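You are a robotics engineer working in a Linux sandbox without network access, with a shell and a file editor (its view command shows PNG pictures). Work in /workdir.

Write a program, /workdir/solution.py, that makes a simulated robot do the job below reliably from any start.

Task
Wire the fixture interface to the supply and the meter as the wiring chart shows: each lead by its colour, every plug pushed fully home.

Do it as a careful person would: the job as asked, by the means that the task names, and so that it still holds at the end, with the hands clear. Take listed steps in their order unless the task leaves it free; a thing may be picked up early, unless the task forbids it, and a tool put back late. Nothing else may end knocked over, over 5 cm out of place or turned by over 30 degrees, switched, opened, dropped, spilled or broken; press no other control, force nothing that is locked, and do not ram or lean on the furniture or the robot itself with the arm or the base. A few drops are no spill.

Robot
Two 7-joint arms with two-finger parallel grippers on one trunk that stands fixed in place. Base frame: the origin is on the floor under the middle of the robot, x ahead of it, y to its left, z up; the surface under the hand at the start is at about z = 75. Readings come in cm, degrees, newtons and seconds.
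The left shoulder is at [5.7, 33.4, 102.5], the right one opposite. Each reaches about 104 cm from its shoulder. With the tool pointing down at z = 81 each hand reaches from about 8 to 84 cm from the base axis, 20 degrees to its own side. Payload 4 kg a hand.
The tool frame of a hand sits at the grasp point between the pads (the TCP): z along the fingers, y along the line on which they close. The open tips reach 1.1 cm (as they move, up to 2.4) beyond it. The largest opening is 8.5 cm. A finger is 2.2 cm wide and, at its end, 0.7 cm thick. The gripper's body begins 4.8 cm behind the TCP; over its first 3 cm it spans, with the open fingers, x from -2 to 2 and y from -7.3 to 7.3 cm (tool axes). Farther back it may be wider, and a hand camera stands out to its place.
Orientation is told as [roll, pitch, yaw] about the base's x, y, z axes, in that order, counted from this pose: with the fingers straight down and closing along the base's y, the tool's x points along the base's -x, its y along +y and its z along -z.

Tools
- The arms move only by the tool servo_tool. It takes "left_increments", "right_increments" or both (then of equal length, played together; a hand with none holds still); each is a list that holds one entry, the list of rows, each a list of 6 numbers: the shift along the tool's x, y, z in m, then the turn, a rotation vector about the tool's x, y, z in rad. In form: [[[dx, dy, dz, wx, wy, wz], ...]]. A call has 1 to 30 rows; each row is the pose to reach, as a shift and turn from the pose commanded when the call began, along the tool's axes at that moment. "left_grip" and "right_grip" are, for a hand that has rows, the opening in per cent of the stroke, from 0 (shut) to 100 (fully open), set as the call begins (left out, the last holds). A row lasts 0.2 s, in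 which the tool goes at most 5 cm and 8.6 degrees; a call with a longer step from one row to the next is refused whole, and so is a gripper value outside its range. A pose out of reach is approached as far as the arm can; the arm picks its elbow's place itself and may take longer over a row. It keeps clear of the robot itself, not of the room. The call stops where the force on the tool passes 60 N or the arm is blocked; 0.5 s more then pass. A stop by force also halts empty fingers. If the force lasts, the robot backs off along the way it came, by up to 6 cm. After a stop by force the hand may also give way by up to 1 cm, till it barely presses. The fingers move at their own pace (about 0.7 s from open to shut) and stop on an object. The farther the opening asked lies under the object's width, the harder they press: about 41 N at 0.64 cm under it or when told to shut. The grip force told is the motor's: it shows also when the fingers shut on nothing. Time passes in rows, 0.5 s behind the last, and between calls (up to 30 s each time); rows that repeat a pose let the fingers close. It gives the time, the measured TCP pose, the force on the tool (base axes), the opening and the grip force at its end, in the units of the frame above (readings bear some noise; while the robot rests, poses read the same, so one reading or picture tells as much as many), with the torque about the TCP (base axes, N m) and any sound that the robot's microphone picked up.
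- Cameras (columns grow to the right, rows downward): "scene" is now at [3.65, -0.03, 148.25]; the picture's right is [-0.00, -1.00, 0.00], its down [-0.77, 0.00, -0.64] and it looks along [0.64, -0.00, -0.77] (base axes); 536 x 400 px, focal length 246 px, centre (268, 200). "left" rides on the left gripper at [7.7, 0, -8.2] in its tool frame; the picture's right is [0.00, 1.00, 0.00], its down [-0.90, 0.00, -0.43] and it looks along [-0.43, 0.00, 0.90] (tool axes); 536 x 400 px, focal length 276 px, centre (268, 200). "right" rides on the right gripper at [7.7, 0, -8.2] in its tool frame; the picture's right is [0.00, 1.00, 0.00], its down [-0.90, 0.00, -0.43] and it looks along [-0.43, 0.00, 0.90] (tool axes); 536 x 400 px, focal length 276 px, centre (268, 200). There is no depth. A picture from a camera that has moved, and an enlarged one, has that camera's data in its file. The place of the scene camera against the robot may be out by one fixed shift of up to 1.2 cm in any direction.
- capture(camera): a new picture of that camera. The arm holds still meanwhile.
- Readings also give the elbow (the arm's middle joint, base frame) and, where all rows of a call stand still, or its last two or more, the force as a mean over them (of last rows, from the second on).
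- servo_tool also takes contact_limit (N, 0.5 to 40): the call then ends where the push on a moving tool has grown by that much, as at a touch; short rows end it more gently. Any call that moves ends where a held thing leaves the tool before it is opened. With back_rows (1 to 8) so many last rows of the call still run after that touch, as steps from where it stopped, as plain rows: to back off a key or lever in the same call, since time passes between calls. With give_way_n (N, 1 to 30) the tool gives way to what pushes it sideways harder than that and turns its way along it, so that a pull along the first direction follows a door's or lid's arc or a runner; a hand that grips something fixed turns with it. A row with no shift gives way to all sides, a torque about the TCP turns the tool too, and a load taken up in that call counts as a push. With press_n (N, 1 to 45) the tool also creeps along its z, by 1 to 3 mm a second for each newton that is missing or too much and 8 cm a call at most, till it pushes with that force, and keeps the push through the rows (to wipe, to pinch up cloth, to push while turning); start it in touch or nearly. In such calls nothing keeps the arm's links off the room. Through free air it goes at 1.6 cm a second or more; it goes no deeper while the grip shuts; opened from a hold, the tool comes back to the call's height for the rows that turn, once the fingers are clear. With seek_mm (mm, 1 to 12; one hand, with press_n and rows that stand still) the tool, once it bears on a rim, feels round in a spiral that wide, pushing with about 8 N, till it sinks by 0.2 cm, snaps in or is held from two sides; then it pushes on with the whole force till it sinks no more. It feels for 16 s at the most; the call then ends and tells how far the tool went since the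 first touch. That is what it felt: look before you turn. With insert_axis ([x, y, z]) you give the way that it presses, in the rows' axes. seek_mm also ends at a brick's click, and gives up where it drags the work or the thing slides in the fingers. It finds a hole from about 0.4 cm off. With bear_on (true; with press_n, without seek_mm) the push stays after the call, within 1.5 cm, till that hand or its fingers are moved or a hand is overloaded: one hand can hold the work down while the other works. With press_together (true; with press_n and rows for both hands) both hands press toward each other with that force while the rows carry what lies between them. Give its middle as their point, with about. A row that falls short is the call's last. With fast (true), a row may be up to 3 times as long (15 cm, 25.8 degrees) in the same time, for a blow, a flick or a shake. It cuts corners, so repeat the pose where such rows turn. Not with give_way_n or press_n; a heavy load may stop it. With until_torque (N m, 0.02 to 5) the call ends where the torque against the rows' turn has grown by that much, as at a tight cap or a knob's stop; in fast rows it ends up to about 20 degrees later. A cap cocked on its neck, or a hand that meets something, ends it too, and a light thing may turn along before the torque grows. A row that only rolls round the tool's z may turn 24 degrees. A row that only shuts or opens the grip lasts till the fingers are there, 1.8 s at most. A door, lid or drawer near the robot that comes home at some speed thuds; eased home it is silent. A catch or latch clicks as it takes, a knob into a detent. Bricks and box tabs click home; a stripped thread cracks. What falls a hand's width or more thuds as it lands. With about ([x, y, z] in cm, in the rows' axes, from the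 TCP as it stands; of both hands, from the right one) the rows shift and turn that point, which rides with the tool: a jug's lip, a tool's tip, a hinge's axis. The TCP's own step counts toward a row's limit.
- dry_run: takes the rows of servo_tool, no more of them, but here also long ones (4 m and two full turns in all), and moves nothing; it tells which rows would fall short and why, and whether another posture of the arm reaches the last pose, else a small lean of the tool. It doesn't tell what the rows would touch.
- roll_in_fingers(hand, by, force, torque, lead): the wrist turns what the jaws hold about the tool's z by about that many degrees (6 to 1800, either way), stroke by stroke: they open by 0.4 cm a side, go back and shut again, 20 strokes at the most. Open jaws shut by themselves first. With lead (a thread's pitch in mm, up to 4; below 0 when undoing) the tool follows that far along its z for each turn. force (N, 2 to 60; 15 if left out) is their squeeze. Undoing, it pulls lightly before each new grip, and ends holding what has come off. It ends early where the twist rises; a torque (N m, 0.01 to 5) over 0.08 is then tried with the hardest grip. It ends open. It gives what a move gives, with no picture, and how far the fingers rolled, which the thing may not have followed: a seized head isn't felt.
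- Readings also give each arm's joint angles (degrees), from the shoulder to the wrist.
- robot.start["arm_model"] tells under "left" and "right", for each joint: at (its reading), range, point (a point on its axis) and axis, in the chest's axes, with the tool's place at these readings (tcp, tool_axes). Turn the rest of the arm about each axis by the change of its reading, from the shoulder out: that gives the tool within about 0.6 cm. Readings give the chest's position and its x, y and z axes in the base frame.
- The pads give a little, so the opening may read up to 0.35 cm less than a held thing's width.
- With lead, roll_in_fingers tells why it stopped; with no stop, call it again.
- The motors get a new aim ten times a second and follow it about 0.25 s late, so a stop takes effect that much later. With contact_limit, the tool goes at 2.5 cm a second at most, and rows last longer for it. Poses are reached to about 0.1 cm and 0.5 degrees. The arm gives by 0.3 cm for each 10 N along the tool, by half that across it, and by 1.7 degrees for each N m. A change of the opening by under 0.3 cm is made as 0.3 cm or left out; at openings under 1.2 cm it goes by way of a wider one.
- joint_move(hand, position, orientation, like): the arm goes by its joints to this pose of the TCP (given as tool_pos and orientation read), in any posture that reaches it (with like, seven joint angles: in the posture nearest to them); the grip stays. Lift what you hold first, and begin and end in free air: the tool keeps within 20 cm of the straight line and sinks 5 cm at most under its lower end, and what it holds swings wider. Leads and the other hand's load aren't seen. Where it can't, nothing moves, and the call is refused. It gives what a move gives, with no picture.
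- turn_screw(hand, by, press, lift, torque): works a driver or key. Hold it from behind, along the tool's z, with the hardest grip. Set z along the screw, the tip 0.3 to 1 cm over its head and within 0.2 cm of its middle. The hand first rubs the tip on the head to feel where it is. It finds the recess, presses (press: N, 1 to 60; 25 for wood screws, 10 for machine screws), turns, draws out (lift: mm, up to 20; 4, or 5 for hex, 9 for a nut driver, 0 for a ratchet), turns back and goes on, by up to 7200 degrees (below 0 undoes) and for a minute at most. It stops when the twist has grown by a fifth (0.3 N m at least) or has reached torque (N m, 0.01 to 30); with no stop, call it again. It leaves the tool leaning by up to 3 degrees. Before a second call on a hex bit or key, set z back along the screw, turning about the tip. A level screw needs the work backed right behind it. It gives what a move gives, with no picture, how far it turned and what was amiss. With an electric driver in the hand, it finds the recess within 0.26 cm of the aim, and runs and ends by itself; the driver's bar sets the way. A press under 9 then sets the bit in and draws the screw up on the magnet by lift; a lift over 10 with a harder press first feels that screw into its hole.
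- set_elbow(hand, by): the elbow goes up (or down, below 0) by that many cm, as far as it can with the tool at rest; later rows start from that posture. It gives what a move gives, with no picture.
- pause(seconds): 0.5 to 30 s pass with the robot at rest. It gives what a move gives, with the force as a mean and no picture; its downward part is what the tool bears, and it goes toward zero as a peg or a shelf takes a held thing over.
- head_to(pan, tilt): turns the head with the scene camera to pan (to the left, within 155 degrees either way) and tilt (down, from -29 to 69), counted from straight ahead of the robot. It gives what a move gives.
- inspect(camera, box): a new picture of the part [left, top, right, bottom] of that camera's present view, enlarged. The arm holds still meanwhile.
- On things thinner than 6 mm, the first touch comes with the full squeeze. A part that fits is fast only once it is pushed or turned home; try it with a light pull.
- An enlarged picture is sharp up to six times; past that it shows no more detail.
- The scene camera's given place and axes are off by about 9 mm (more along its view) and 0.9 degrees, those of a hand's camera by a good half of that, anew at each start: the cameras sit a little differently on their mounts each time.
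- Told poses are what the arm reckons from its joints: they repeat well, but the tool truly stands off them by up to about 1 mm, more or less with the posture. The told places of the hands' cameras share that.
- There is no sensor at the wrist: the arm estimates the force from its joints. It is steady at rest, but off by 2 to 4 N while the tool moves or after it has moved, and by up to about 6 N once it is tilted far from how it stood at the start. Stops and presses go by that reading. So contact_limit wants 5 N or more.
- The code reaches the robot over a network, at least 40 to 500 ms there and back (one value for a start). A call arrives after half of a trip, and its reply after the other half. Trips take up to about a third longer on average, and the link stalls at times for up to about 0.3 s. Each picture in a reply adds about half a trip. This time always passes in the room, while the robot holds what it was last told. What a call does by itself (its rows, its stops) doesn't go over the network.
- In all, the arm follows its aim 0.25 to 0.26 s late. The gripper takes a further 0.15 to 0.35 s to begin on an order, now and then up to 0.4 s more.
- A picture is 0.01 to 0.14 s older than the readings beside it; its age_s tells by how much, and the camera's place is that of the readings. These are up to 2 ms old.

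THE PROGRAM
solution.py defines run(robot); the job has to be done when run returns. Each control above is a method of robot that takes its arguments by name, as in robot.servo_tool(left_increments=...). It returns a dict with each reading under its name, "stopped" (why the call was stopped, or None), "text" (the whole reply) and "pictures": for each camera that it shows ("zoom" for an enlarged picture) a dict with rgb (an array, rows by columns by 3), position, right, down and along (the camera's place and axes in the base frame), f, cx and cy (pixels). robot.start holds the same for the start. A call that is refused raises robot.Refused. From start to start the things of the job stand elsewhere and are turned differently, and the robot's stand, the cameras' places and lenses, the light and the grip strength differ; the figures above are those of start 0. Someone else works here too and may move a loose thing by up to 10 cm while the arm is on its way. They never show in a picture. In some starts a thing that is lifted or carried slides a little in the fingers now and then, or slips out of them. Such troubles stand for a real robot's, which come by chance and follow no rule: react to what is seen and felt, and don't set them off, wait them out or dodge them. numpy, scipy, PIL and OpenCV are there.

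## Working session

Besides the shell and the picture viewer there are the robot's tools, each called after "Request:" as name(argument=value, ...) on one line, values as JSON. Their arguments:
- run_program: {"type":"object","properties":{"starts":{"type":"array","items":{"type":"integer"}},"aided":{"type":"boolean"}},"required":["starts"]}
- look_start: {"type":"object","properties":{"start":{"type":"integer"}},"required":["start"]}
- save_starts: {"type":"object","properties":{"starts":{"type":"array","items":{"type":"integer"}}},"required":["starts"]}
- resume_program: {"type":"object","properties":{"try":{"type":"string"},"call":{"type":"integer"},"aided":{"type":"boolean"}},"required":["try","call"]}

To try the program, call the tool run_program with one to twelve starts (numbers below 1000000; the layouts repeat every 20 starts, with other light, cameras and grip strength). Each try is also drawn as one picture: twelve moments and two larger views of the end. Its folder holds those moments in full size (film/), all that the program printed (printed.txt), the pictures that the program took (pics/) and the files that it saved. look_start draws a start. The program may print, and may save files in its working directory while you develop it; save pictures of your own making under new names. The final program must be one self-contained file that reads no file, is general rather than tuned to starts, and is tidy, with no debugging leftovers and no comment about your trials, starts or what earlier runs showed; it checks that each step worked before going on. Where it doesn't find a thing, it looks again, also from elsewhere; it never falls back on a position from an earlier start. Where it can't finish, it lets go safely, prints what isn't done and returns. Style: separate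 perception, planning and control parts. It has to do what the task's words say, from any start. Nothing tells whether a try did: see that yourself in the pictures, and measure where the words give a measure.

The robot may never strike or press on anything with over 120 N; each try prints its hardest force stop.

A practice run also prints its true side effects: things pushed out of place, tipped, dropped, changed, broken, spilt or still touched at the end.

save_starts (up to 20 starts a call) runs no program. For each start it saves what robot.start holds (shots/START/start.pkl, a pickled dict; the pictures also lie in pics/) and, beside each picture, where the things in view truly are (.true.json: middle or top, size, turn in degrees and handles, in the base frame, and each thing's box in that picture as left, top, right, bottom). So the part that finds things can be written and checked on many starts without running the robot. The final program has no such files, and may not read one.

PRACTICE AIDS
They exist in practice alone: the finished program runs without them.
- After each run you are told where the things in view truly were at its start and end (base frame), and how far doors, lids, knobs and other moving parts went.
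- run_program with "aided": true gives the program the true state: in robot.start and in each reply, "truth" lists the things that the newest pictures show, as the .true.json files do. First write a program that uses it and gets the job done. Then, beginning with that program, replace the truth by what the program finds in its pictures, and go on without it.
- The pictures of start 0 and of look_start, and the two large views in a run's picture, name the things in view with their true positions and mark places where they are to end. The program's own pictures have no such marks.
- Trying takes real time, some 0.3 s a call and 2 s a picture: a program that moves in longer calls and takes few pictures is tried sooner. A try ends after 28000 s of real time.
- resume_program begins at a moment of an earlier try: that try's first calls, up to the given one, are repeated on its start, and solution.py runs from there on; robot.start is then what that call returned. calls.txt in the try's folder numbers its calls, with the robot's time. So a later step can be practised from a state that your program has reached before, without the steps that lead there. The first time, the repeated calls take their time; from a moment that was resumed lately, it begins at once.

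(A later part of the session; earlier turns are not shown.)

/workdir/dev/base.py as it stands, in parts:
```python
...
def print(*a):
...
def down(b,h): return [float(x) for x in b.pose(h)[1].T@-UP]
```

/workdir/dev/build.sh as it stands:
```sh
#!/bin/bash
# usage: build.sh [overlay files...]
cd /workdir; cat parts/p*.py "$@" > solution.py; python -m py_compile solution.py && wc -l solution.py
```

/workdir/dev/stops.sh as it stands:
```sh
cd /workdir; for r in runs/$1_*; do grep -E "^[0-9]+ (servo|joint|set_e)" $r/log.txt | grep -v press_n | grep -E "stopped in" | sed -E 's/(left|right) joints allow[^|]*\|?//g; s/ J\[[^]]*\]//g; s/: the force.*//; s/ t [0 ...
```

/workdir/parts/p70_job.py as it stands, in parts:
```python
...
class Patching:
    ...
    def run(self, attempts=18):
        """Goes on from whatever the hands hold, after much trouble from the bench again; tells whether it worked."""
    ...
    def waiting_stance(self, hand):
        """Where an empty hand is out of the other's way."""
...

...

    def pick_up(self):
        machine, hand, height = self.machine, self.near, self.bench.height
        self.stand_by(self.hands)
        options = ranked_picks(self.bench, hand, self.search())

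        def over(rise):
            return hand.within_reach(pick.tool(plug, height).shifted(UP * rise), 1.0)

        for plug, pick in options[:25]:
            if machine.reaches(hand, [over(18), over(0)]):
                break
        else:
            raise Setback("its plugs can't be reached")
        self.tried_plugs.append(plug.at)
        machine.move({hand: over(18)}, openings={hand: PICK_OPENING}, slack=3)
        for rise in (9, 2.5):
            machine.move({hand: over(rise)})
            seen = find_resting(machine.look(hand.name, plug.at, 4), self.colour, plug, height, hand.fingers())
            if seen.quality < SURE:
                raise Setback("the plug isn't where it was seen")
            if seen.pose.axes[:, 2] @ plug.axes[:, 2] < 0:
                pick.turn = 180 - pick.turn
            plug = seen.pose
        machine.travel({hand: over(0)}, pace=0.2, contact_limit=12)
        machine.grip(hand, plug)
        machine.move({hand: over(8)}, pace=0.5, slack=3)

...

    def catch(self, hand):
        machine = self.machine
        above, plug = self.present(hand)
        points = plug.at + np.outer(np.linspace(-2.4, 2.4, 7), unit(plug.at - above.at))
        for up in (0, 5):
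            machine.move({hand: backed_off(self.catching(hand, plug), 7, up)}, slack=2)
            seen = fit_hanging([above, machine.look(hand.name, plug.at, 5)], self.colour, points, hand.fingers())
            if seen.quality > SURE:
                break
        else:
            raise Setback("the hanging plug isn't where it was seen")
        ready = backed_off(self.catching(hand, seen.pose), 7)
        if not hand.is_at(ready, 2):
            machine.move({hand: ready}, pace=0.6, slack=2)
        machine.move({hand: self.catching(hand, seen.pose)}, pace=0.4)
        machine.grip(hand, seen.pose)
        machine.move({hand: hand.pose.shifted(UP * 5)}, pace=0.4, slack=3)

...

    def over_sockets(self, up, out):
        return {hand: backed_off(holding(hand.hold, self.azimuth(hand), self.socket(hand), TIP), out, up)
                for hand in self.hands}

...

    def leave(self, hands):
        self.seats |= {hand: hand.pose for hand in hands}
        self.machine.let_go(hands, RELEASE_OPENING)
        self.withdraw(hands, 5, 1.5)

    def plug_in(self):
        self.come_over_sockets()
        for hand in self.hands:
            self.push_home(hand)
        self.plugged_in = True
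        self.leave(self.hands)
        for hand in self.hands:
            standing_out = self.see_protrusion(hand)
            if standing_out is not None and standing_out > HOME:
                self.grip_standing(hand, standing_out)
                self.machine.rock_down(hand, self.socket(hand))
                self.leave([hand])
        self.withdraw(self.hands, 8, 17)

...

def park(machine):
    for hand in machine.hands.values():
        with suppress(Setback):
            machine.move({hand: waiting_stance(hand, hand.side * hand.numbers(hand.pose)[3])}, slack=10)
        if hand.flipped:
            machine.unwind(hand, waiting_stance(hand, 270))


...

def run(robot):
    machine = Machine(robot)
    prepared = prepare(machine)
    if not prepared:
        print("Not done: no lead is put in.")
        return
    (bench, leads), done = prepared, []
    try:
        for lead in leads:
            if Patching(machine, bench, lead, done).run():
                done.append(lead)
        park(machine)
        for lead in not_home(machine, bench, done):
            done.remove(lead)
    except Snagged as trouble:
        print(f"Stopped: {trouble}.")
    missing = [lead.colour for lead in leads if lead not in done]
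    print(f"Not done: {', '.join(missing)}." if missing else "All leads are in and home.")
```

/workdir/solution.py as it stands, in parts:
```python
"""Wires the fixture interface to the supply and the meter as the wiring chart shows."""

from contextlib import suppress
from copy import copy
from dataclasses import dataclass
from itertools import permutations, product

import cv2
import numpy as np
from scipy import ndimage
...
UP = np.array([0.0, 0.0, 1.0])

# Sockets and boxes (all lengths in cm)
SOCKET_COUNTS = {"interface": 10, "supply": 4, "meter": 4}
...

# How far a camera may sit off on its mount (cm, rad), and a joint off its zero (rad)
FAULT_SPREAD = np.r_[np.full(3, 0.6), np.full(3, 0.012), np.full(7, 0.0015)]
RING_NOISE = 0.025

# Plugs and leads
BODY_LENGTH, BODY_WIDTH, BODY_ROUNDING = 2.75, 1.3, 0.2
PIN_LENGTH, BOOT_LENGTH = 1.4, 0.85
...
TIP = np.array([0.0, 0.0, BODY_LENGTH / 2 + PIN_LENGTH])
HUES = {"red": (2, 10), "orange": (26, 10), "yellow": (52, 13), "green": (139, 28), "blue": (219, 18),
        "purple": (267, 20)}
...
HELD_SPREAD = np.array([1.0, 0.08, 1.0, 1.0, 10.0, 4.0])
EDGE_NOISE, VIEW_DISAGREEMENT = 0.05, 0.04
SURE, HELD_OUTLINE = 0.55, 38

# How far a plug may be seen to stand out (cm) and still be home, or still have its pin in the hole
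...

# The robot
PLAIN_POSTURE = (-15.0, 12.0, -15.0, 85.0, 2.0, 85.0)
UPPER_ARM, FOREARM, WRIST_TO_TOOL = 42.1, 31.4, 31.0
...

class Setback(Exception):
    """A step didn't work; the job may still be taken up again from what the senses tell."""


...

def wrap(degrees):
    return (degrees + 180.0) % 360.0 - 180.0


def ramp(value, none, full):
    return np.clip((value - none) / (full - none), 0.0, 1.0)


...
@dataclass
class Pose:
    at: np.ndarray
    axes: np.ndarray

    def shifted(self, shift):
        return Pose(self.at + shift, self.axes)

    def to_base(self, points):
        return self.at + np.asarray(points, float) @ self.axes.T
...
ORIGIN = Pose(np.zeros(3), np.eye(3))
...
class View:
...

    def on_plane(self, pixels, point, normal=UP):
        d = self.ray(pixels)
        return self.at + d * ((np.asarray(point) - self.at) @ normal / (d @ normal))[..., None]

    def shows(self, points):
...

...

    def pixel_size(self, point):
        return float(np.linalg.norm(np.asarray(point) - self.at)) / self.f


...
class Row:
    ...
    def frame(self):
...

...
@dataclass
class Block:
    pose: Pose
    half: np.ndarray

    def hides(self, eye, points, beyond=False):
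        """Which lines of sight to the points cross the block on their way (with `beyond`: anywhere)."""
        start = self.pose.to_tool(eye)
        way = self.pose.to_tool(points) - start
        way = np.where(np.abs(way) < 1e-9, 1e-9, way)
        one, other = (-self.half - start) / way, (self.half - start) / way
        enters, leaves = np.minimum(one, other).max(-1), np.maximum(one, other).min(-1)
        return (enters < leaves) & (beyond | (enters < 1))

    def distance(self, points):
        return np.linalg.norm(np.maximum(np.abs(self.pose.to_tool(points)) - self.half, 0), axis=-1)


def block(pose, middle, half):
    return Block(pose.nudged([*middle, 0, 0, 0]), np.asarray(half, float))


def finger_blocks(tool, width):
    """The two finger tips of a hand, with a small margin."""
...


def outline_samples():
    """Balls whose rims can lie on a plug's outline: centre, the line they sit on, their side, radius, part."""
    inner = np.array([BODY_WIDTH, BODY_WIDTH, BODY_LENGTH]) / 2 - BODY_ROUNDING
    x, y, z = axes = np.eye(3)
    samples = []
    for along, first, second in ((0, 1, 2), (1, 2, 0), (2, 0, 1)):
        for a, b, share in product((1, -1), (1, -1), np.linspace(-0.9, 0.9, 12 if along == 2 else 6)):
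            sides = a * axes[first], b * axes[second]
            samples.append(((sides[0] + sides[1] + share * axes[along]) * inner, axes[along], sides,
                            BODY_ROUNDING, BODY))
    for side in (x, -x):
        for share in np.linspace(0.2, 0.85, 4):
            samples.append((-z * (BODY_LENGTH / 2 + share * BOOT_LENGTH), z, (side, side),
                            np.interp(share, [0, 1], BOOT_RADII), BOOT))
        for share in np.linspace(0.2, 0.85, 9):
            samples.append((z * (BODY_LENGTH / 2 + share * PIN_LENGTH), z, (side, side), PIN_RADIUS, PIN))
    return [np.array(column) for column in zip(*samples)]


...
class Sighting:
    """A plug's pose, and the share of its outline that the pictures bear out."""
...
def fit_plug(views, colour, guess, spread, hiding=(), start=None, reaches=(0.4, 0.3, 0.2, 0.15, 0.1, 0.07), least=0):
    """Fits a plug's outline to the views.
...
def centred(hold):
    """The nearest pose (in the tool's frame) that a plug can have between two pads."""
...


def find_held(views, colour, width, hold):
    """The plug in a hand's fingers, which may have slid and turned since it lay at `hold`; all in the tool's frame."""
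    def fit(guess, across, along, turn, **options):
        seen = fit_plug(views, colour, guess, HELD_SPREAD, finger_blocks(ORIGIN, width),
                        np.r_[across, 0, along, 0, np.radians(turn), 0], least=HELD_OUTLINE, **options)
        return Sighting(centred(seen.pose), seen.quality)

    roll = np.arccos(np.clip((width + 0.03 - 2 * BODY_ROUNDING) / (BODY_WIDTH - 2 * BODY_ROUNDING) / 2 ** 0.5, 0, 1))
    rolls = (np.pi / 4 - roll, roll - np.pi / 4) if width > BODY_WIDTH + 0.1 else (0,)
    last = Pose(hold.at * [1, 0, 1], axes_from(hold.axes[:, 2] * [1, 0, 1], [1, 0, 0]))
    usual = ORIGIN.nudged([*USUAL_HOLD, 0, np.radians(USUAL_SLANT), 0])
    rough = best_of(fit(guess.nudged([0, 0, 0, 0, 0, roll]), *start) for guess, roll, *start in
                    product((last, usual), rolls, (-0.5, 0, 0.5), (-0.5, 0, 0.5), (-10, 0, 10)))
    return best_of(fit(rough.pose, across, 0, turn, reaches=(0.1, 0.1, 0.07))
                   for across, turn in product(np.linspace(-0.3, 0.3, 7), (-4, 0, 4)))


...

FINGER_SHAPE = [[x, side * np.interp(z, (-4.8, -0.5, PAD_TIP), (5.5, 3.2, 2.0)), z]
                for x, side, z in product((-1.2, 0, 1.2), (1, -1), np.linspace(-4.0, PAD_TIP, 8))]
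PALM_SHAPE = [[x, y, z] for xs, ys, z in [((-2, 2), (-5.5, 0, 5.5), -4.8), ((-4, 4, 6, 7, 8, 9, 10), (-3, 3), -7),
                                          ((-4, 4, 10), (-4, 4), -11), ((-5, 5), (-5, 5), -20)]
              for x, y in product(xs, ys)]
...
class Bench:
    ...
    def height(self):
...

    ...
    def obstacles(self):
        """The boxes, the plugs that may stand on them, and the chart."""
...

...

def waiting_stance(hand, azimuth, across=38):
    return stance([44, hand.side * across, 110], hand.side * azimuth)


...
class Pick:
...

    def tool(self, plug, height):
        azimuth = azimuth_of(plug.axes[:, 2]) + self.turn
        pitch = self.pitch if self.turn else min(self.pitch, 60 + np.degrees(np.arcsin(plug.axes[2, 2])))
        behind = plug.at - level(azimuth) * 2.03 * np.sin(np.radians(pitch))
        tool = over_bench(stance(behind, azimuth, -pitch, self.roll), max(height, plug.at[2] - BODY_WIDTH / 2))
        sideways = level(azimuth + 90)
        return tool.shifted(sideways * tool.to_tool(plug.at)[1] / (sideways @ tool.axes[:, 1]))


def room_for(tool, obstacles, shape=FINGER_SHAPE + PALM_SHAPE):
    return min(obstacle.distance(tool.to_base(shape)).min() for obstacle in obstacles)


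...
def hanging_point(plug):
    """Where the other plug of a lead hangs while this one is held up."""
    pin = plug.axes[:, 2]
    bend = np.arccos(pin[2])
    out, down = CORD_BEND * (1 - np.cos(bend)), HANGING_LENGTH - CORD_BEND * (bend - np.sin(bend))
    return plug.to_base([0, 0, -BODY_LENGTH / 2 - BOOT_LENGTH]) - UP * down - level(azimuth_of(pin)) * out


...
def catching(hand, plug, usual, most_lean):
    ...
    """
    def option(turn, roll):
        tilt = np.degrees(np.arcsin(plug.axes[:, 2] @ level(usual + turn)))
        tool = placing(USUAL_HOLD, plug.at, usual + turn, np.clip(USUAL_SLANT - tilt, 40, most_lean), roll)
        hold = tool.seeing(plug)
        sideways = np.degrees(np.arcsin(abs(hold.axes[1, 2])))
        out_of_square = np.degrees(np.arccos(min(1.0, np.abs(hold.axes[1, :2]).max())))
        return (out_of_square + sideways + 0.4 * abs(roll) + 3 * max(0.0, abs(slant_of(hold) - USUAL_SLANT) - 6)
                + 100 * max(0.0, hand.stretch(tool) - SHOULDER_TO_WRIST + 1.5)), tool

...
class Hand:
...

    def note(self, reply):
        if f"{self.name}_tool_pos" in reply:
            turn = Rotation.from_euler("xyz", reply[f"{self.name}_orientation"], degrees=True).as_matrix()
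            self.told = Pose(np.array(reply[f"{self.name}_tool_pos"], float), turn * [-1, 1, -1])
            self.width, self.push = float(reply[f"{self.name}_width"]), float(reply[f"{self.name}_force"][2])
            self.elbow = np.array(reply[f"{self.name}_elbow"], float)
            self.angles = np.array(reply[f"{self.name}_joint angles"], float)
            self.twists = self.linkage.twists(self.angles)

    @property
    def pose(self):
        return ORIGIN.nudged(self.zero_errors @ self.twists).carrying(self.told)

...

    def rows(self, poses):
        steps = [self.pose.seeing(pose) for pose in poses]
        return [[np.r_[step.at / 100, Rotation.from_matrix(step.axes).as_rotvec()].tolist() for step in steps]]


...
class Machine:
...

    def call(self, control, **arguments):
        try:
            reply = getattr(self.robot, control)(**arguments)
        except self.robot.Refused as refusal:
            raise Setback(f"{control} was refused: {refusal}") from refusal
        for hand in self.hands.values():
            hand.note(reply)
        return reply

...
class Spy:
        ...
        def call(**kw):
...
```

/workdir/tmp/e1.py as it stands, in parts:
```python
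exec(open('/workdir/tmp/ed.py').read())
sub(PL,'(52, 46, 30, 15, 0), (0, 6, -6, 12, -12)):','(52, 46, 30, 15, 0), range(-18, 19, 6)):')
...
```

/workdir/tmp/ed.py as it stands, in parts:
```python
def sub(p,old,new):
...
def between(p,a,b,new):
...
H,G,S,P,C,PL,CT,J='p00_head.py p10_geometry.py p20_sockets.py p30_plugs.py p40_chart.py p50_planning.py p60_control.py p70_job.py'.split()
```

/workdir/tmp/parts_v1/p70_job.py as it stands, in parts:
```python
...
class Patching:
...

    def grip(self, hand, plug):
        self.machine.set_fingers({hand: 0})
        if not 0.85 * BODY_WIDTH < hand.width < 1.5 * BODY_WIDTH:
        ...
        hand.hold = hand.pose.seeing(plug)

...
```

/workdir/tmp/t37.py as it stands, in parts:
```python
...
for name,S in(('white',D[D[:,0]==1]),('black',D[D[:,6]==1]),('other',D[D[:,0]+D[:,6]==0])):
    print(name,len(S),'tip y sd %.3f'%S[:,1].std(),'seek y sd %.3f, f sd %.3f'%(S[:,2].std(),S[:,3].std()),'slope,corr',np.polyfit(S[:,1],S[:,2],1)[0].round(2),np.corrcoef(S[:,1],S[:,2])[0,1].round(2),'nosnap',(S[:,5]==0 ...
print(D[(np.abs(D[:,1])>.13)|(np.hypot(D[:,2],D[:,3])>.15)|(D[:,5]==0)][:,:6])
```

```bash
cd /workdir && cat parts/p20_sockets.py parts/p40_chart.py
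```

```text
# ============================================================================
# Perception: sockets, and the faults of cameras and arms
# ============================================================================

def peak_offset(three):
    """Where the parabola through three values peaks, counted from the middle one."""
    bend = three[0] - 2 * three[1] + three[2]
    return float(np.clip(0.5 * (three[0] - three[2]) / bend, -1, 1)) if bend < 0 else 0.0


def peaks_of(match, least, grid, step):
    """The peaks of a match over a level grid: rows of x, y, z and the match."""
    peaks = (match == ndimage.maximum_filter(match, int(1.2 / step))) & (match > least)
    found = []
    for i, j in np.argwhere(peaks[1:-1, 1:-1]) + 1:
        fine = [peak_offset(match[i - 1:i + 2, j]), peak_offset(match[i, j - 1:j + 2]), 0]
        found.append(np.r_[grid[i, j] + np.array(fine) * step, match[i, j]])
    return np.array(sorted(found, key=lambda peak: -peak[3])[:60]).reshape(-1, 4)


def find_rings(view, centre, half, step=0.06):
    """Sockets (brass rings in dark collars) on the level of `centre`: rows of x, y, z, match."""
    grid = plane_grid(centre, half, step)
    image = view.sample(grid)
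    blur = max(0.04, 0.9 * view.pixel_size(centre)) * np.sqrt(2)
    n = int(np.ceil(COLLAR_RADIUS / step))
    radius = np.hypot(*np.mgrid[-n:n + 1, -n:n + 1]) * step
    inside = (radius <= COLLAR_RADIUS - 0.1 - 0.7 * blur).astype(np.float32)
    ring = erf((radius - HOLE_RADIUS) / blur) - erf((radius - BRASS_RADIUS) / blur)
    ring = (ring - (ring * inside).sum() / inside.sum()) * inside
    ring = (ring / np.linalg.norm(ring) / np.sqrt(inside.sum())).astype(np.float32)
    inside /= inside.sum()
    warm = image[..., :2].mean(-1)
    spread = cv2.filter2D(warm ** 2, -1, inside) - cv2.filter2D(warm, -1, inside) ** 2
    match = cv2.filter2D(warm, -1, ring) / np.sqrt(np.maximum(spread, 0) + 16)
    brass = cv2.filter2D(warm - image[..., 2], -1, ring)
    return peaks_of(match * (brass > 2), 0.7, grid, step)


@dataclass
class Row:
    """A row of sockets, counted from the robot's left; `heading` points to the box's back."""
    middle: np.ndarray
    heading: float
    count: int

    @property
    def back(self):
        return level(self.heading)

    @property
    def left(self):
        return level(self.heading + 90)

    @property
    def frame(self):
        return Pose(self.middle, axes_from(UP, self.back))

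    @property
    def half_length(self):
        return (self.count - 1) * SOCKET_PITCH / 2

    def sockets(self):
        return self.middle - np.outer(np.arange(self.count) - (self.count - 1) / 2, self.left) * SOCKET_PITCH


def find_row(rings, count):
    """The best row of `count` evenly spaced rings that runs across the bench, or None."""
    best, best_score = None, 0.0
    slots = np.arange(count)
    for a, b in permutations(rings, 2):
        span = b[:3] - a[:3]
        apart = int(round(np.linalg.norm(span) / SOCKET_PITCH))
        if not 1 <= apart < count or span[1] > -abs(span[0]) \
                or abs(np.linalg.norm(span) / apart / SOCKET_PITCH - 1) > 0.08:
            continue
        for first in range(count - apart):
            points = a[:3] + np.outer(slots - first, span / apart)
            gaps = np.linalg.norm(points[:, None] - rings[None, :, :3], axis=2)
            near = gaps.min(1) < 0.35
            score = (rings[gaps.argmin(1), 3] - gaps.min(1))[near].sum()
            if near[0] and near[-1] and near.mean() >= 0.75 and score > best_score:
                best, best_score = Row(points.mean(0), azimuth_of(span) + 90, count), score
    return best


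def find_rows(rings):
    """The row of the interface and, behind it, those of the supply and the meter; or None."""
    interface = find_row(rings, SOCKET_COUNTS["interface"])
    if interface is None:
        return None
    offset = rings[:, :3] - interface.middle
    behind = (offset @ interface.back > 5) & (offset @ interface.back < 20) & (np.abs(offset @ interface.left) < 24)
    rows = {"interface": interface}
    for box, side in INSTRUMENT_SIDES.items():
        rows[box] = find_row(rings[behind & (side * offset @ interface.left > 0)], SOCKET_COUNTS[box])
    return rows if all(rows.values()) else None


def all_sockets(rows):
    return np.vstack([row.sockets() for row in rows.values()])


def match_sockets(view, sockets, slack):
    """Which of the sockets a view shows, its camera being up to `slack` off, and at which pixels."""
    low, high = sockets.min(0), sockets.max(0)
    rings = find_rings(view, (low + high) / 2, (high - low)[:2] / 2 + slack + 2)
    rings = rings[rings[:, 3] > 0.8]
    pixels = view.project(rings[:, :3])
    best, best_score = (np.zeros(0, int), np.zeros((0, 2))), 0.0
    for rise in np.linspace(-0.6, 0.6, 5) * slack:
        offsets = view.on_plane(pixels, low + UP * rise)[:, None, :2] - sockets[None, :, :2]
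        for shift in offsets[np.linalg.norm(offsets, axis=2) < slack]:
            gaps = np.linalg.norm(offsets - shift, axis=2)
            near = gaps.min(1) < 0.7
            score = (1 - gaps.min(1)[near]).sum() - 0.2 * np.linalg.norm(shift)
            if score > best_score:
                best, best_score = (gaps.argmin(1)[near], pixels[near]), score
    return best


def track_row(view, rows, box, free):
    """A box's row as the view shows its `free` sockets: the known row, unless they are seen to stand elsewhere."""
    row = rows[box]
    rings = find_rings(view, row.middle, (13, 13 + row.count * SOCKET_PITCH / 2))
    others = all_sockets({name: other for name, other in rows.items() if name != box})
    rings = rings[(rings[:, 3] > 0.85) & (cdist(rings[:, :3], others).min(1) > 0.8), :3]
    if not len(rings):
        return row

    def placed(x):
        return Row(row.middle + [x[0], x[1], 0], row.heading + x[2], row.count)

    def gaps(x):
        return cdist(placed(x).sockets()[free], rings).min(1)

    moves = [np.r_[(ring - socket)[:2], turn] for turn in range(-20, 21)
             for socket in placed([0, 0, turn]).sockets()[free] for ring in rings]
    move = max(moves, key=lambda x: ramp(gaps(x), 0.5, 0.1).sum() - np.linalg.norm(x) / 50)
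    seen = gaps(move) < 0.4
    if seen.mean() < 0.7 or np.sum(gaps(np.zeros(3)) < 0.2) > 0.6 * seen.sum():
        return row
    return placed(least_squares(lambda x: np.r_[gaps(x)[seen], 0.01 * (x - move)], move + 0.01).x)


def adjust(rows, faults, sightings):
    """Socket rows and faults that explain the sightings (camera, view, indices, pixels) best, and the usual miss."""
    cameras = list(faults)
    spread = np.tile(FAULT_SPREAD, len(cameras))

    def unpack(x):
        new_rows = {box: Row(np.r_[x[3 * k:3 * k + 2], x[9]], x[3 * k + 2], row.count)
                    for k, (box, row) in enumerate(rows.items())}
        return new_rows, dict(zip(cameras, x[10:].reshape(len(cameras), -1)))

    def misses(x):
        new_rows, new_faults = unpack(x)
        sockets = all_sockets(new_rows)
        return np.concatenate([(view.correct(new_faults[camera]).project(sockets[indices]) - pixels).ravel()
                               * view.pixel_size(sockets[0]) for camera, view, indices, pixels in sightings])

    def errors(x):
        """The misses, of which large ones count less, and how unlikely the faults are."""
        scaled = misses(x) / RING_NOISE
        return np.r_[scaled / (1 + scaled ** 2) ** 0.25, x[10:] / spread]

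    first = np.concatenate([[*row.middle[:2], row.heading] for row in rows.values()]
                           + [[rows["interface"].middle[2]]] + list(faults.values()))
    fit = least_squares(errors, first, x_scale=np.r_[np.ones(10), spread], ftol=1e-4)
    return (*unpack(fit.x), float(np.median(np.abs(misses(fit.x)))))


# ============================================================================
# Perception: the wiring chart
# ============================================================================

@dataclass
class Lead:
    """One line of the chart: the lead's colour, its instrument, and its socket there and on the interface."""
    colour: str
    instrument: str
    instrument_socket: int
    interface_socket: int

    @property
    def sockets(self):
        return {self.instrument: self.instrument_socket, "interface": self.interface_socket}


def chart_frame(rows):
    """About where the chart's diagram stands: x up the chart, y to its left."""
    interface = rows["interface"]
    foot = np.mean([rows[box].middle for box in INSTRUMENT_SIDES], axis=0) + interface.back * CHART_BEHIND
    upward = UP * np.cos(np.radians(CHART_LEAN)) + interface.back * np.sin(np.radians(CHART_LEAN))
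    return Pose(foot - UP * BOX_HEIGHT + upward * 21.5, axes_from(np.cross(upward, interface.left), upward))


def find_dots(image, grid, step):
    """Discs with a dark outline: rows of x, y, z, match."""
    light = np.log(image.mean(-1) + 10)

    def round_about(radius):
        return np.array([ndimage.shift(light, level(azimuth)[:2] * radius / step, order=1, mode="nearest")
                         for azimuth in range(0, 360, 20)])

    rim = np.minimum(round_about(DOT_RADIUS - 0.1), round_about(DOT_RADIUS))
    darker = np.percentile(round_about(DOT_RADIUS + 0.25) - rim, 25, axis=0)
    match = np.minimum(darker, 0.3 + 0.1 * darker) - round_about(DOT_RADIUS - 0.3).std(0)
    return peaks_of(cv2.GaussianBlur(match, (0, 0), 0.7) + 0.5, 0.52, grid, step)


def read_chart(view, frame, step=0.08):
    """The leads that the diagram shows, from the colours of the dots at their ends, and its true frame; or None."""
    grid = plane_grid([0, 0, 0], (11, 24), step)
    rows = find_rows(find_dots(view.sample(frame.to_base(grid)), grid, step))
    if rows is None:
        return None
    patch = plane_grid([0, 0, 0], (0.2, 0.2), 0.1).reshape(1, -1, 3)
    dots = {box: np.median(view.sample(frame.to_base(row.sockets()[:, None] + patch)), axis=1)[None]
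            for box, row in rows.items()}
    paper = np.percentile(view.sample(frame.to_base(grid)), 70, axis=(0, 1))

    def places(rgb):
        """For each colour the dot that has it, or None if a colour is missing."""
        match = np.vstack([likeness(rgb, colour, 0.6 * paper) for colour in COLOURS])
        match[COLOURS.index("white")] *= ramp(rgb.max(-1)[0] / paper.max(), 0.6, 0.95)
        chosen = linear_sum_assignment(match, maximize=True)
        return chosen[1] if match[chosen].min() > 0.4 else None

    ends = [(box, socket) for box in INSTRUMENT_SIDES for socket in range(SOCKET_COUNTS[box])]
    upper, lower = places(np.hstack([dots[box] for box in INSTRUMENT_SIDES])), places(dots["interface"])
    if upper is None or lower is None:
        return None
    return ([Lead(colour, *ends[end], int(socket)) for colour, end, socket in zip(COLOURS, upper, lower)],
            frame.shifted(frame.axes[:, 1] * rows["interface"].middle[1]))
```

```bash
cd /workdir && sed -i "s/'slope,corr',np.polyfit(S\[:,1\],S\[:,2\],1)\[0\].round(2),np.corrcoef(S\[:,1\],S\[:,2\])\[0,1\].round(2),//" tmp/t37.py && python tmp/t37.py 050; python tmp/t37.py 049 048 | head -3; grep -n ">> purple\|FIT.*purple\|HOLD" runs/050_start83/log.txt | tail -26 | cut -c1-200; dev/stops.sh 050 | cut -c1-250 | head
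```

```text
white 24 tip y sd 0.000 seek y sd 0.038, f sd 0.045 nosnap 0
black 24 tip y sd 0.000 seek y sd 0.034, f sd 0.038 nosnap 0
other 144 tip y sd 0.000 seek y sd 0.051, f sd 0.034 nosnap 1
[[ 0.     0.    -0.111 -0.12  -1.33   1.   ]
 [ 0.     0.    -0.038 -0.15  -0.98   1.   ]
 [ 0.     0.    -0.003  0.18  -0.74   0.   ]
 [ 0.     0.     0.084 -0.14  -1.34   1.   ]
 [ 0.     0.    -0.117 -0.129 -1.33   1.   ]
 [ 0.     0.    -0.129 -0.08  -1.38   1.   ]
 [ 1.     0.     0.112 -0.161 -1.36   1.   ]
 [ 1.     0.     0.131 -0.188 -1.4    1.   ]
 [ 0.     0.     0.212  0.027 -1.4    1.   ]]
white 49 tip y sd 0.071 seek y sd 0.072, f sd 0.112 nosnap 2
black 48 tip y sd 0.048 seek y sd 0.038, f sd 0.032 nosnap 0
other 288 tip y sd 0.048 seek y sd 0.045, f sd 0.031 nosnap 3
680:   FIT find_resting purple q0.86 [ 43.09 -23.34  75.62] tilt 90.0 az 96  cpu 0.0
684:   HOLD right [-0.48 -0.03  2.39] slant 37.8 w 1.29 ready True
685:>> purple catch left
686:>> purple hoist right 
689:>> purple watch_hanging left  
697:   FIT find_hanging purple q0.93 [ 51.73 -33.06  86.2 ] tilt 4.5 az -27  cpu 0.3
700:   FIT find_hanging purple q0.94 [ 51.3  -32.77  86.62] tilt 1.8 az -29  cpu 0.2
703:   FIT find_hanging purple q0.95 [ 51.3  -32.76  86.63] tilt 1.6 az -29  cpu 0.3
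706:   FIT fit_hanging purple q0.94 [ 51.9  -33.2   86.06] tilt 8.5 az -118  cpu 0.5
710:   HOLD left [ 0.01 -0.02  2.1 ] slant 48.5 w 1.32 ready True
711:>> purple measure_hold right
715:   FIT find_held purple q0.94 [-0.49  0.    2.36] tilt 141.7 az 2  cpu 1.2
716:   HOLD right [-0.49  0.    2.36] slant 38.3 w 1.32 ready True
717:>> purple measure_hold left
721:   FIT find_held purple q0.93 [ 0.02 -0.    2.14] tilt 127.4 az -0  cpu 1.4
722:   HOLD left [ 0.02 -0.    2.14] slant 52.6 w 1.32 ready True
723:>> purple plug_in
724:>> purple come_over_sockets
734:>> purple push_home left
736:>> purple push_home right
740:>> purple see_protrusion left
742:   FIT find_seated purple q0.70 [ 54.47 -11.16  81.22] tilt 0.7 az 88  cpu 0.1
744:>> purple see_protrusion right
746:   FIT find_seated purple q0.69 [ 66.5  -20.41  81.02] tilt 0.3 az -90  cpu 0.1
768:   FIT find_seated purple q0.89 [ 54.48 -11.17  81.09] tilt 0.4 az -91  cpu 0.1
769:   FIT find_seated purple q0.87 [ 66.5  -20.42  81.16] tilt 0.7 az -3  cpu 0.1
```

```bash
cd /workdir && rm -rf tmp/parts_v8 && cp -r parts tmp/parts_v8 && dev/build.sh && python - <<'EOF'
import ast,re
s=open('solution.py').read(); t=ast.parse(s)
print('long',[(i+1,len(l)) for i,l in enumerate(s.split('\n')) if len(l)>120])
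names=[]
for n in ast.walk(t):
    if isinstance(n,(ast.FunctionDef,ast.ClassDef)): names.append(n.name)
for n in t.body:
    if isinstance(n,ast.Assign):
        names+= [x.id for g in n.targets for x in ast.walk(g) if isinstance(x,ast.Name)]
    if isinstance(n,(ast.Import,ast.ImportFrom)): names+=[a.asname or a.name for a in n.names]
print('unused',[n for n in set(names) if len(re.findall(r'\b'+n+r'\b',s))<2])
attrs=set(re.findall(r'self\.(\w+)',s)); print('attr once',[a for a in attrs if len(re.findall(r'\b'+a+r'\b',s))<2])
print('nodoc',[(n.name,n.end_lineno-n.lineno+1) for n in ast.walk(t) if isinstance(n,(ast.FunctionDef,ast.ClassDef)) and not ast.get_docstring(n)])
for f in ast.walk(t):
    if isinstance(f,ast.FunctionDef):
        st={x.id for x in ast.walk(f) if isinstance(x,ast.Name) and isinstance(x.ctx,ast.Store)}|{a.arg for a in f.args.args}
        ld={x.id for x in ast.walk(f) if isinstance(x,ast.Name) and isinstance(x.ctx,ast.Load)}
        u=st-ld-{'_','self'}
        if u: print('unused local',f.name,u)
EOF
python -m pyflakes solution.py 2>&1 | head -3; python -m pycodestyle --max-line-length=120 solution.py 2>&1 | head -3; grep -n -i "trial\|debug\|todo\|earlier\|open(\|pickle\|truth" solution.py
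```

```text
1753 solution.py
long []
unused []
attr once []
nodoc [('unit', 3), ('azimuth_of', 2), ('wrap', 2), ('ramp', 2), ('Pose', 29), ('all_sockets', 2), ('Block', 15), ('block', 2), ('best_of', 2), ('waiting_stance', 2), ('room_for', 2), ('park', 6), ('run', 18), ('shifted', 2), ('to_base', 2), ('to_tool', 2), ('__init__', 6), ('tool_at', 2), ('__init__', 8), ('correct', 4), ('project', 3), ('ray', 3), ('on_plane', 3), ('shows', 3), ('pixel_size', 2), ('back', 2), ('left', 2), ('frame', 2), ('half_length', 2), ('sockets', 2), ('placed', 2), ('gaps', 2), ('unpack', 4), ('misses', 5), ('distance', 2), ('fit', 4), ('fit', 2), ('fit', 4), ('sockets', 2), ('round_about', 3), ('interface', 2), ('height', 2), ('middle', 2), ('boxes', 4), ('tool', 7), ('option', 8), ('__init__', 5), ('note', 8), ('pose', 2), ('plug', 2), ('fingers', 2), ('is_at', 3), ('rows_needed', 3), ('rows', 3), ('__init__', 7), ('allow_for', 4), ('call', 8), ('check_holds', 6), ('set_fingers', 2), ('grip', 5), ('let_go', 4), ('wait', 3), ('turn_head', 3), ('view', 2), ('capture', 3), ('__init__', 10), ('other', 2), ('holders', 2), ('socket', 2), ('pick_up', 26), ('catch_azimuth', 2), ('catch', 17), ('over_sockets', 3), ('leave', 4), ('plug_in', 13), ('over', 2)]
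unused local outline_samples {'y'}
python3.13: No module named pyflakes
python3.13: No module named pycodestyle
193:    whether it differs from an earlier picture.
442:    """How surely each pixel shows a thing near `point` that has come or gone since an earlier view; shadows aside."""
444:    earlier = before.sample(view.on_plane(np.stack(np.meshgrid(*map(np.arange, view.size)), axis=-1), point))
445:    gain = np.median((view.rgb + 1) / (earlier + 1), axis=(0, 1))
446:    change = cv2.GaussianBlur(view.rgb - np.minimum(earlier * gain, 255), (0, 0), 0.04 * per_cm)
658:    """The plug of this colour that has come to hang near `expected` since an earlier view."""
```

```bash
cd /workdir && python - <<'EOF'
exec(open('/workdir/tmp/ed.py').read())
def doc(p,head,text):
    """insert a docstring after a def/class line"""
    indent=' '*(len(head)-len(head.lstrip())+4)
    sub(p,head+'\n',head+'\n'+indent+'"""'+text+'"""\n')
sub(H,'''"""Wires the fixture interface to the supply and the meter as the wiring chart shows."""
''','''"""Wires the fixture interface to the supply and the meter as the wiring chart shows.

The cameras first measure the three rows of sockets, and with them their own faults, and then read the chart. Lead by
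lead, one hand picks a plug off the bench and holds it up, the other takes the plug that hangs from it, each shows its
plug to the other's camera, and both push their plugs home. Last, the cameras check that all plugs are home.

Lengths are in cm, forces in N, and angles in degrees unless it says otherwise.
"""
''')
sub(H,'# Sockets and boxes (all lengths in cm)','# Sockets, boxes and chart')
sub(H,'''# How far a camera may sit off on its mount (cm, rad), and a joint off its zero (rad)
FAULT_SPREAD = np.r_[np.full(3, 0.6), np.full(3, 0.012), np.full(7, 0.0015)]
RING_NOISE = 0.025
''','''# How far a camera may sit off on its mount (cm, rad), and a joint off its zero (rad)
FAULT_SPREAD = np.r_[np.full(3, 0.6), np.full(3, 0.012), np.full(7, 0.0015)]

# How far a picture may misplace a socket or an edge, and a whole plug against another picture
RING_NOISE, EDGE_NOISE, VIEW_DISAGREEMENT = 0.025, 0.05, 0.04
''')
sub(H,'''EDGE_NOISE, VIEW_DISAGREEMENT = 0.05, 0.04
SURE, HELD_OUTLINE = 0.55, 38
''','''
# The share of its outline that a plug has to show to be believed, and how many points of it the fingers leave free
SURE, HELD_OUTLINE = 0.55, 38
''')
sub(H,'''HUES = {"red"''','''
# Colours: the middle and the spread of each hue
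HUES = {"red"''')
between(H,'# The robot\n','\n\nclass Setback','''# Arms and fingers
PLAIN_POSTURE = (-15.0, 12.0, -15.0, 85.0, 2.0, 85.0)
UPPER_ARM, FOREARM, WRIST_TO_TOOL = 42.1, 31.4, 31.0
SHOULDER_TO_WRIST, LAST_JOINT_END = UPPER_ARM + FOREARM, 175.0
STROKE, PAD_HALF_WIDTH, PAD_TIP = 8.5, 1.1, 2.4
ROW_CM, ROW_DEGREES, ROWS_PER_CALL = 4.2, 7.5, 30

# How a plug is held: its slant to the fingers, its middle in the tool's frame, and the openings to take and leave it
USUAL_SLANT, USUAL_HOLD = 38.0, np.array([-0.05, 0.0, 2.1])
PICK_OPENING, CATCH_OPENING, RELEASE_OPENING = 2.6, 3.9, 2.3

# How a plug is pushed home: the force, what the arm bears per cm that it gives, and the tilts that free a stuck pin
PUSH, ARM_STIFFNESS = 24.0, 25.0
ROCKING = [(0, 0), (0, 0), (0, -2), (0, -4), (2, -2.5), (2.5, 0), (2, 2.5), (0, 4), (-2, 2.5), (-2.5, 0), (-2, -2.5),
           (0, -6), (0, 0), (0, 6), (0, 0)]
''')
doc(G,'def wrap(degrees):','The same angle between -180 and 180.')
doc(G,'def ramp(value, none, full):','0 at `none` and 1 at `full`, straight between them and flat beyond.')
doc(G,'class Pose:','A frame: its origin, and its axes as columns.')
doc(G,'    def on_plane(self, pixels, point, normal=UP):','Where the lines of sight through the pixels meet a plane.')
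doc(G,'    def pixel_size(self, point):','How wide a pixel is at the distance of a point.')
doc(P,'class Block:','A box in the room: the frame at its middle, and its half sizes.')
doc(P,'def block(pose, middle, half):','The block that has its middle at this point of a frame.')
sub(P,'''    x, y, z = axes = np.eye(3)
''','''    x, _, z = axes = np.eye(3)
''')
between(P,'def find_held(','    last = Pose(hold.at','''def rolls_between_pads(width):
    """How far (rad) a plug may be rolled about its pin, if it keeps the pads this far apart."""
    if width < BODY_WIDTH + 0.1:
        return (0.0,)
    share = (width + 0.03 - 2 * BODY_ROUNDING) / (BODY_WIDTH - 2 * BODY_ROUNDING) / np.sqrt(2)
    roll = np.pi / 4 - np.arccos(min(share, 1.0))
    return roll, -roll


def find_held(views, colour, width, hold):
    """The plug in a hand's fingers, which may have slid and turned since it lay at `hold`; all in the tool's frame."""
    def fit(guess, across, along, turn, **options):
        seen = fit_plug(views, colour, guess, HELD_SPREAD, finger_blocks(ORIGIN, width),
                        np.r_[across, 0, along, 0, np.radians(turn), 0], least=HELD_OUTLINE, **options)
        return Sighting(centred(seen.pose), seen.quality)

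''')
sub(P,'product((last, usual), rolls, (-0.5','product((last, usual), rolls_between_pads(width), (-0.5')
doc(PL,'def waiting_stance(hand, azimuth, across=38):',"An upright pose, high up on the hand's own side.")
doc(PL,'def room_for(tool, obstacles, shape=FINGER_SHAPE + PALM_SHAPE):','How near a hand comes to the obstacles.')
doc(PL,'    def tool(self, plug, height):','The tool pose for this grip, on a bench of this height.')
doc(PL,'    def option(turn, roll):','What speaks against a tool pose, and that pose.')
sub(PL,'bend = np.arccos(pin[2])','bend = np.arccos(np.clip(pin[2], -1, 1))')
sub(PL,'FINGER_SHAPE = [','# Points of the hand that must keep clear of the boxes, in the tool\'s frame\nFINGER_SHAPE = [')
doc(CT,'    def note(self, reply):',"Takes over this arm's readings from a reply.")
doc(CT,'    def pose(self):',"The tool's pose, put right for the zero errors of the joints.")
doc(CT,'    def rows(self, poses):','Poses in the form that servo_tool and dry_run take.')
doc(CT,'    def call(self, control, **arguments):',"Calls one of the robot's controls and notes the readings.")
doc(CT,'    def grip(self, hand, plug):',"Shuts the fingers on a plug, and checks by their opening that they have it.")
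doc(J,'    def pick_up(self):','The near hand takes a plug off the bench, and looks at it twice more on the way down.')
doc(J,'    def catch(self, hand):','Takes the plug that hangs from the other hand, having seen it from two sides.')
doc(J,'    def over_sockets(self, up, out):',"Poses that have the pins' tips this far above their sockets, and out toward the hands' sides.")
doc(J,'    def leave(self, hands):','Lets go of plugs that stand in their sockets, and draws back a little.')
doc(J,'    def plug_in(self):','Pushes both plugs home, lets go, and pushes again on one that is seen to stand out.')
doc(J,'def park(machine):','Takes both hands up and aside.')
doc(J,'def run(robot):','Does the whole job, and prints what is left undone.')
sub(J,'    except Snagged as trouble:\n','    except (Setback, Snagged) as trouble:\n')
EOF
tail -c 200 parts/p70_job.py | od -c | tail -3; dev/build.sh; awk 'length>120' solution.py; sed -n 1,85p solution.py
```

```text
0000260   e   a   d   s       a   r   e       i   n       a   n   d    
0000300   h   o   m   e   .   "   )  \n
0000310
1800 solution.py
"""Wires the fixture interface to the supply and the meter as the wiring chart shows.

The cameras first measure the three rows of sockets, and with them their own faults, and then read the chart. Lead by
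lead, one hand picks a plug off the bench and holds it up, the other takes the plug that hangs from it, each shows its
plug to the other's camera, and both push their plugs home. Last, the cameras check that all plugs are home.

Lengths are in cm, forces in N, and angles in degrees unless it says otherwise.
"""

from contextlib import suppress
from copy import copy
from dataclasses import dataclass
from itertools import permutations, product

import cv2
import numpy as np
from scipy import ndimage
from scipy.optimize import least_squares, linear_sum_assignment
from scipy.spatial.distance import cdist
from scipy.spatial.transform import Rotation
from scipy.special import erf

UP = np.array([0.0, 0.0, 1.0])

# Sockets, boxes and chart
SOCKET_COUNTS = {"interface": 10, "supply": 4, "meter": 4}
INSTRUMENT_SIDES = {"supply": 1, "meter": -1}
SOCKET_PITCH = 3.4
HOLE_RADIUS, BRASS_RADIUS, COLLAR_RADIUS = 0.21, 0.47, 0.83
BOX_HEIGHT = 4.8
BENCH_GUESS = 75.0
CHART_BEHIND, CHART_LEAN, DOT_RADIUS = 9.0, 15.0, 0.6

# How far a camera may sit off on its mount (cm, rad), and a joint off its zero (rad)
FAULT_SPREAD = np.r_[np.full(3, 0.6), np.full(3, 0.012), np.full(7, 0.0015)]

# How far a picture may misplace a socket or an edge, and a whole plug against another picture
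RING_NOISE, EDGE_NOISE, VIEW_DISAGREEMENT = 0.025, 0.05, 0.04

# Plugs and leads
BODY_LENGTH, BODY_WIDTH, BODY_ROUNDING = 2.75, 1.3, 0.2
PIN_LENGTH, BOOT_LENGTH = 1.4, 0.85
HANGING_LENGTH, CORD_BEND = 27.7, 2.0
PIN_RADIUS, BOOT_RADII = 0.17, (0.43, 0.3)
TIP = np.array([0.0, 0.0, BODY_LENGTH / 2 + PIN_LENGTH])

# Colours: the middle and the spread of each hue
HUES = {"red": (2, 10), "orange": (26, 10), "yellow": (52, 13), "green": (139, 28), "blue": (219, 18),
        "purple": (267, 20)}
COLOURS = (*HUES, "black", "white")

# How far a guess of a plug's pose may be off: shifts (cm) and turns (degrees) in the plug's axes
LYING_SPREAD = np.array([0.05, 2.0, 2.0, 30.0, 2.0, 2.0])
PROPPED_SPREAD = np.array([0.6, 2.0, 2.0, 30.0, 15.0, 15.0])
SEATED_SPREAD = np.array([0.06, 0.06, 1.0, 2.0, 2.0, 10.0])
HANGING_SPREAD = np.array([3.0, 3.0, 1.5, 6.0, 6.0, 30.0])
HELD_SPREAD = np.array([1.0, 0.08, 1.0, 1.0, 10.0, 4.0])

# The share of its outline that a plug has to show to be believed, and how many points of it the fingers leave free
SURE, HELD_OUTLINE = 0.55, 38

# How far a plug may be seen to stand out (cm) and still be home, or still have its pin in the hole
HOME, IN_HOLE = 0.32, 1.05

# Arms and fingers
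PLAIN_POSTURE = (-15.0, 12.0, -15.0, 85.0, 2.0, 85.0)
UPPER_ARM, FOREARM, WRIST_TO_TOOL = 42.1, 31.4, 31.0
SHOULDER_TO_WRIST, LAST_JOINT_END = UPPER_ARM + FOREARM, 175.0
STROKE, PAD_HALF_WIDTH, PAD_TIP = 8.5, 1.1, 2.4
ROW_CM, ROW_DEGREES, ROWS_PER_CALL = 4.2, 7.5, 30

# How a plug is held: its slant to the fingers, its middle in the tool's frame, and the openings to take and leave it
USUAL_SLANT, USUAL_HOLD = 38.0, np.array([-0.05, 0.0, 2.1])
PICK_OPENING, CATCH_OPENING, RELEASE_OPENING = 2.6, 3.9, 2.3

# How a plug is pushed home: the force, what the arm bears per cm that it gives, and the tilts that free a stuck pin
PUSH, ARM_STIFFNESS = 24.0, 25.0
ROCKING = [(0, 0), (0, 0), (0, -2), (0, -4), (2, -2.5), (2.5, 0), (2, 2.5), (0, 4), (-2, 2.5), (-2.5, 0), (-2, -2.5),
           (0, -6), (0, 0), (0, 6), (0, 0)]


class Setback(Exception):
    """A step didn't work; the job may still be taken up again from what the senses tell."""
```

```bash
cd /workdir && cp solution.py tmp/sol_051.py && for f in dev/e*.py; do echo "== $f"; head -c 500 $f; echo; done | cut -c1-200 | head -90
```

```text
== dev/e1.py
def run(robot):
    b=Bot(robot)
    rep=b.go('right',[([40,-35,110],R0)])
    print(rep['text'], list(rep))
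    b.zoom('scene',[196,80,316,170],'chart')
    b.zoom('scene',[190,150,320,230],'boxes')
    b.go('left',[([62,14,95],R0)])
    b.cap('left','l1'); b.zoom('left',[134,100,402,300],'l1z')
    b.go('left',[([62,-2,95],R0)])
    b.cap('left','l2'); b.zoom('left',[134,100,402,300],'l2z')
    b.go('left',[([50,32,95],R0),([50,32,84],R0)])
    b.cap('left','l3'); b.zoom('left',[134,100,402,30
== dev/e10.py
def dev_run(robot):
    m=Machine(robot); b,leads=prepare(m); done=[]
    for lead in [l for l in leads if l.colour in('black','white')]:
        p=Patching(m,b,lead,done)
        def both():
            if len(p.holders())==2:
                for h in p.hands: p.measure_hold(h)
        def regrasp(h,regroup=False):
            if len(p.holders())==2: p.let_hang(h)
            if regroup: p.regroup(); p.attempt+=1
            p.catch(p.other(*p.holders()))
        for step in (p.pick_up,lambda:r
== dev/e2.py
def watch(b,col,n):
    for i in range(n):
        P=plugs(b,col); print('  ',[(p['centre'],p.get('yaw'),p.get('tilt')) for p in P])
    return P
def run(robot):
    b=Bot(robot); col='black'
    c=np.array([58.2,28.9,75.65]); yaw=-159
    b.go('left',[([55,30,100],lean(270,0)),(None,lean(0,0)),(None,lean(90,0))],grip=35)
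    Q=lean(yaw+270,10)
    g=c-Q[:,2]*1.75
    b.go('left',[(g+[0,0,12],Q)],grip=35)
    b.cap('left','a1')
    b.go('left',[(g+[0,0,1.5],Q)])
    b.go('left',[(g+[0,0,-0.5],Q)
== dev/e3.py
def both(b,ways,grip=None,step=4.0,turn=8.0):
    P={h:b.rows(h,w,step,turn) for h,w in ways.items()}; n=max(map(len,P.values()))
    P={h:p+[p[-1]]*(n-len(p)) for h,p in P.items()}; base={h:b.pose(h) for h in P}
    for i in range(0,n,30):
        a={h+'_increments':[b.rel(base[h],P[h][i:i+30])] for h in P}
        if grip is not None: a.update({h+'_grip':grip for h in P})
        rep=b.upd(b.r.servo_tool(**a)); base={h:P[h][i:i+30][-1] for h in P}
        print('BOTH',[(rep[h+'_tool_pos'],rep[
== dev/e4.py
def fetch(b,col,k):
    P=watch(b,col,1)
    c=np.array(P[k]['centre']); c[2]=75.65; az=P[k]['yaw']+90; a=lv(az); th=52
    Q=lean(az,-th)
    g=c-a*(0.17+1.65)+UP*1.83
    b.go('left',[(g+[0,0,8],Q)],grip=33)
    b.go('left',[(g+[0,0,1],Q)]); b.go('left',[(g,Q)],step=0.5)
    b.go('left',[(None,None)],grip=0,hold=3)
    assert b.last['left_width']>1
    b.cap('left',col+'_a2')
    b.go('left',[(g+[0,3,14],Q),([54,30,112],lean(270,0)),(None,lean(0,0)),(None,lean(90,0))],step=3)
    b.upd(b.r.pau
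== dev/e5.py
def run(robot):
    b=Bot(robot)
    step(b,'left',[0,-0.13,-2.7],4); step(b,'right',[-0.05,0.04,-2.6],4); watch(b,'black',1)
    for h in ('left','right'):
        b.zoom(h,[200,180,336,280],h+'0')
        step(b,h,[0,0,0],5,press_n=12,seek_mm=4,insert_axis=down(b,h)); watch(b,'black',1)
        b.zoom(h,[200,180,336,280],h+'1')
        step(b,h,[0,0,0],10,press_n=20,insert_axis=down(b,h)); watch(b,'black',1)
        b.zoom(h,[200,180,336,280],h+'2')
        step(b,h,[0,0,0],10,press_n=28,inser
== dev/e6.py
def true_plugs(spy,colour):
    return [t for t in spy.truth if t['name']==colour+' patch plug']
def looking(m,hand,point,azimuth,lean,distance):
    pose=stance([0,0,0],azimuth,lean); cam=pose.carrying(m.camera_in_tool[hand.name])
    return pose.shifted(point-cam.axes[:,2]*distance-cam.at)
def run(robot):
    try: job(robot)
    except Setback as e: log('SETBACK',e)
def job(robot):
    spy=Spy(robot); m=Machine(spy); spy.extra=lambda:{h.name:(h.hold.at,h.hold.axes) for h in m.hands.values() if
== dev/e7.py
def run(robot):
    spy=Spy(robot); m=Machine(spy)
    def tr(h):
        spy.tag='t'; m.look(h.name,h.pose.to_base([1,0,3]),3.5); T=[t for t in spy.truth if t['name']=='black patch plug']
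```

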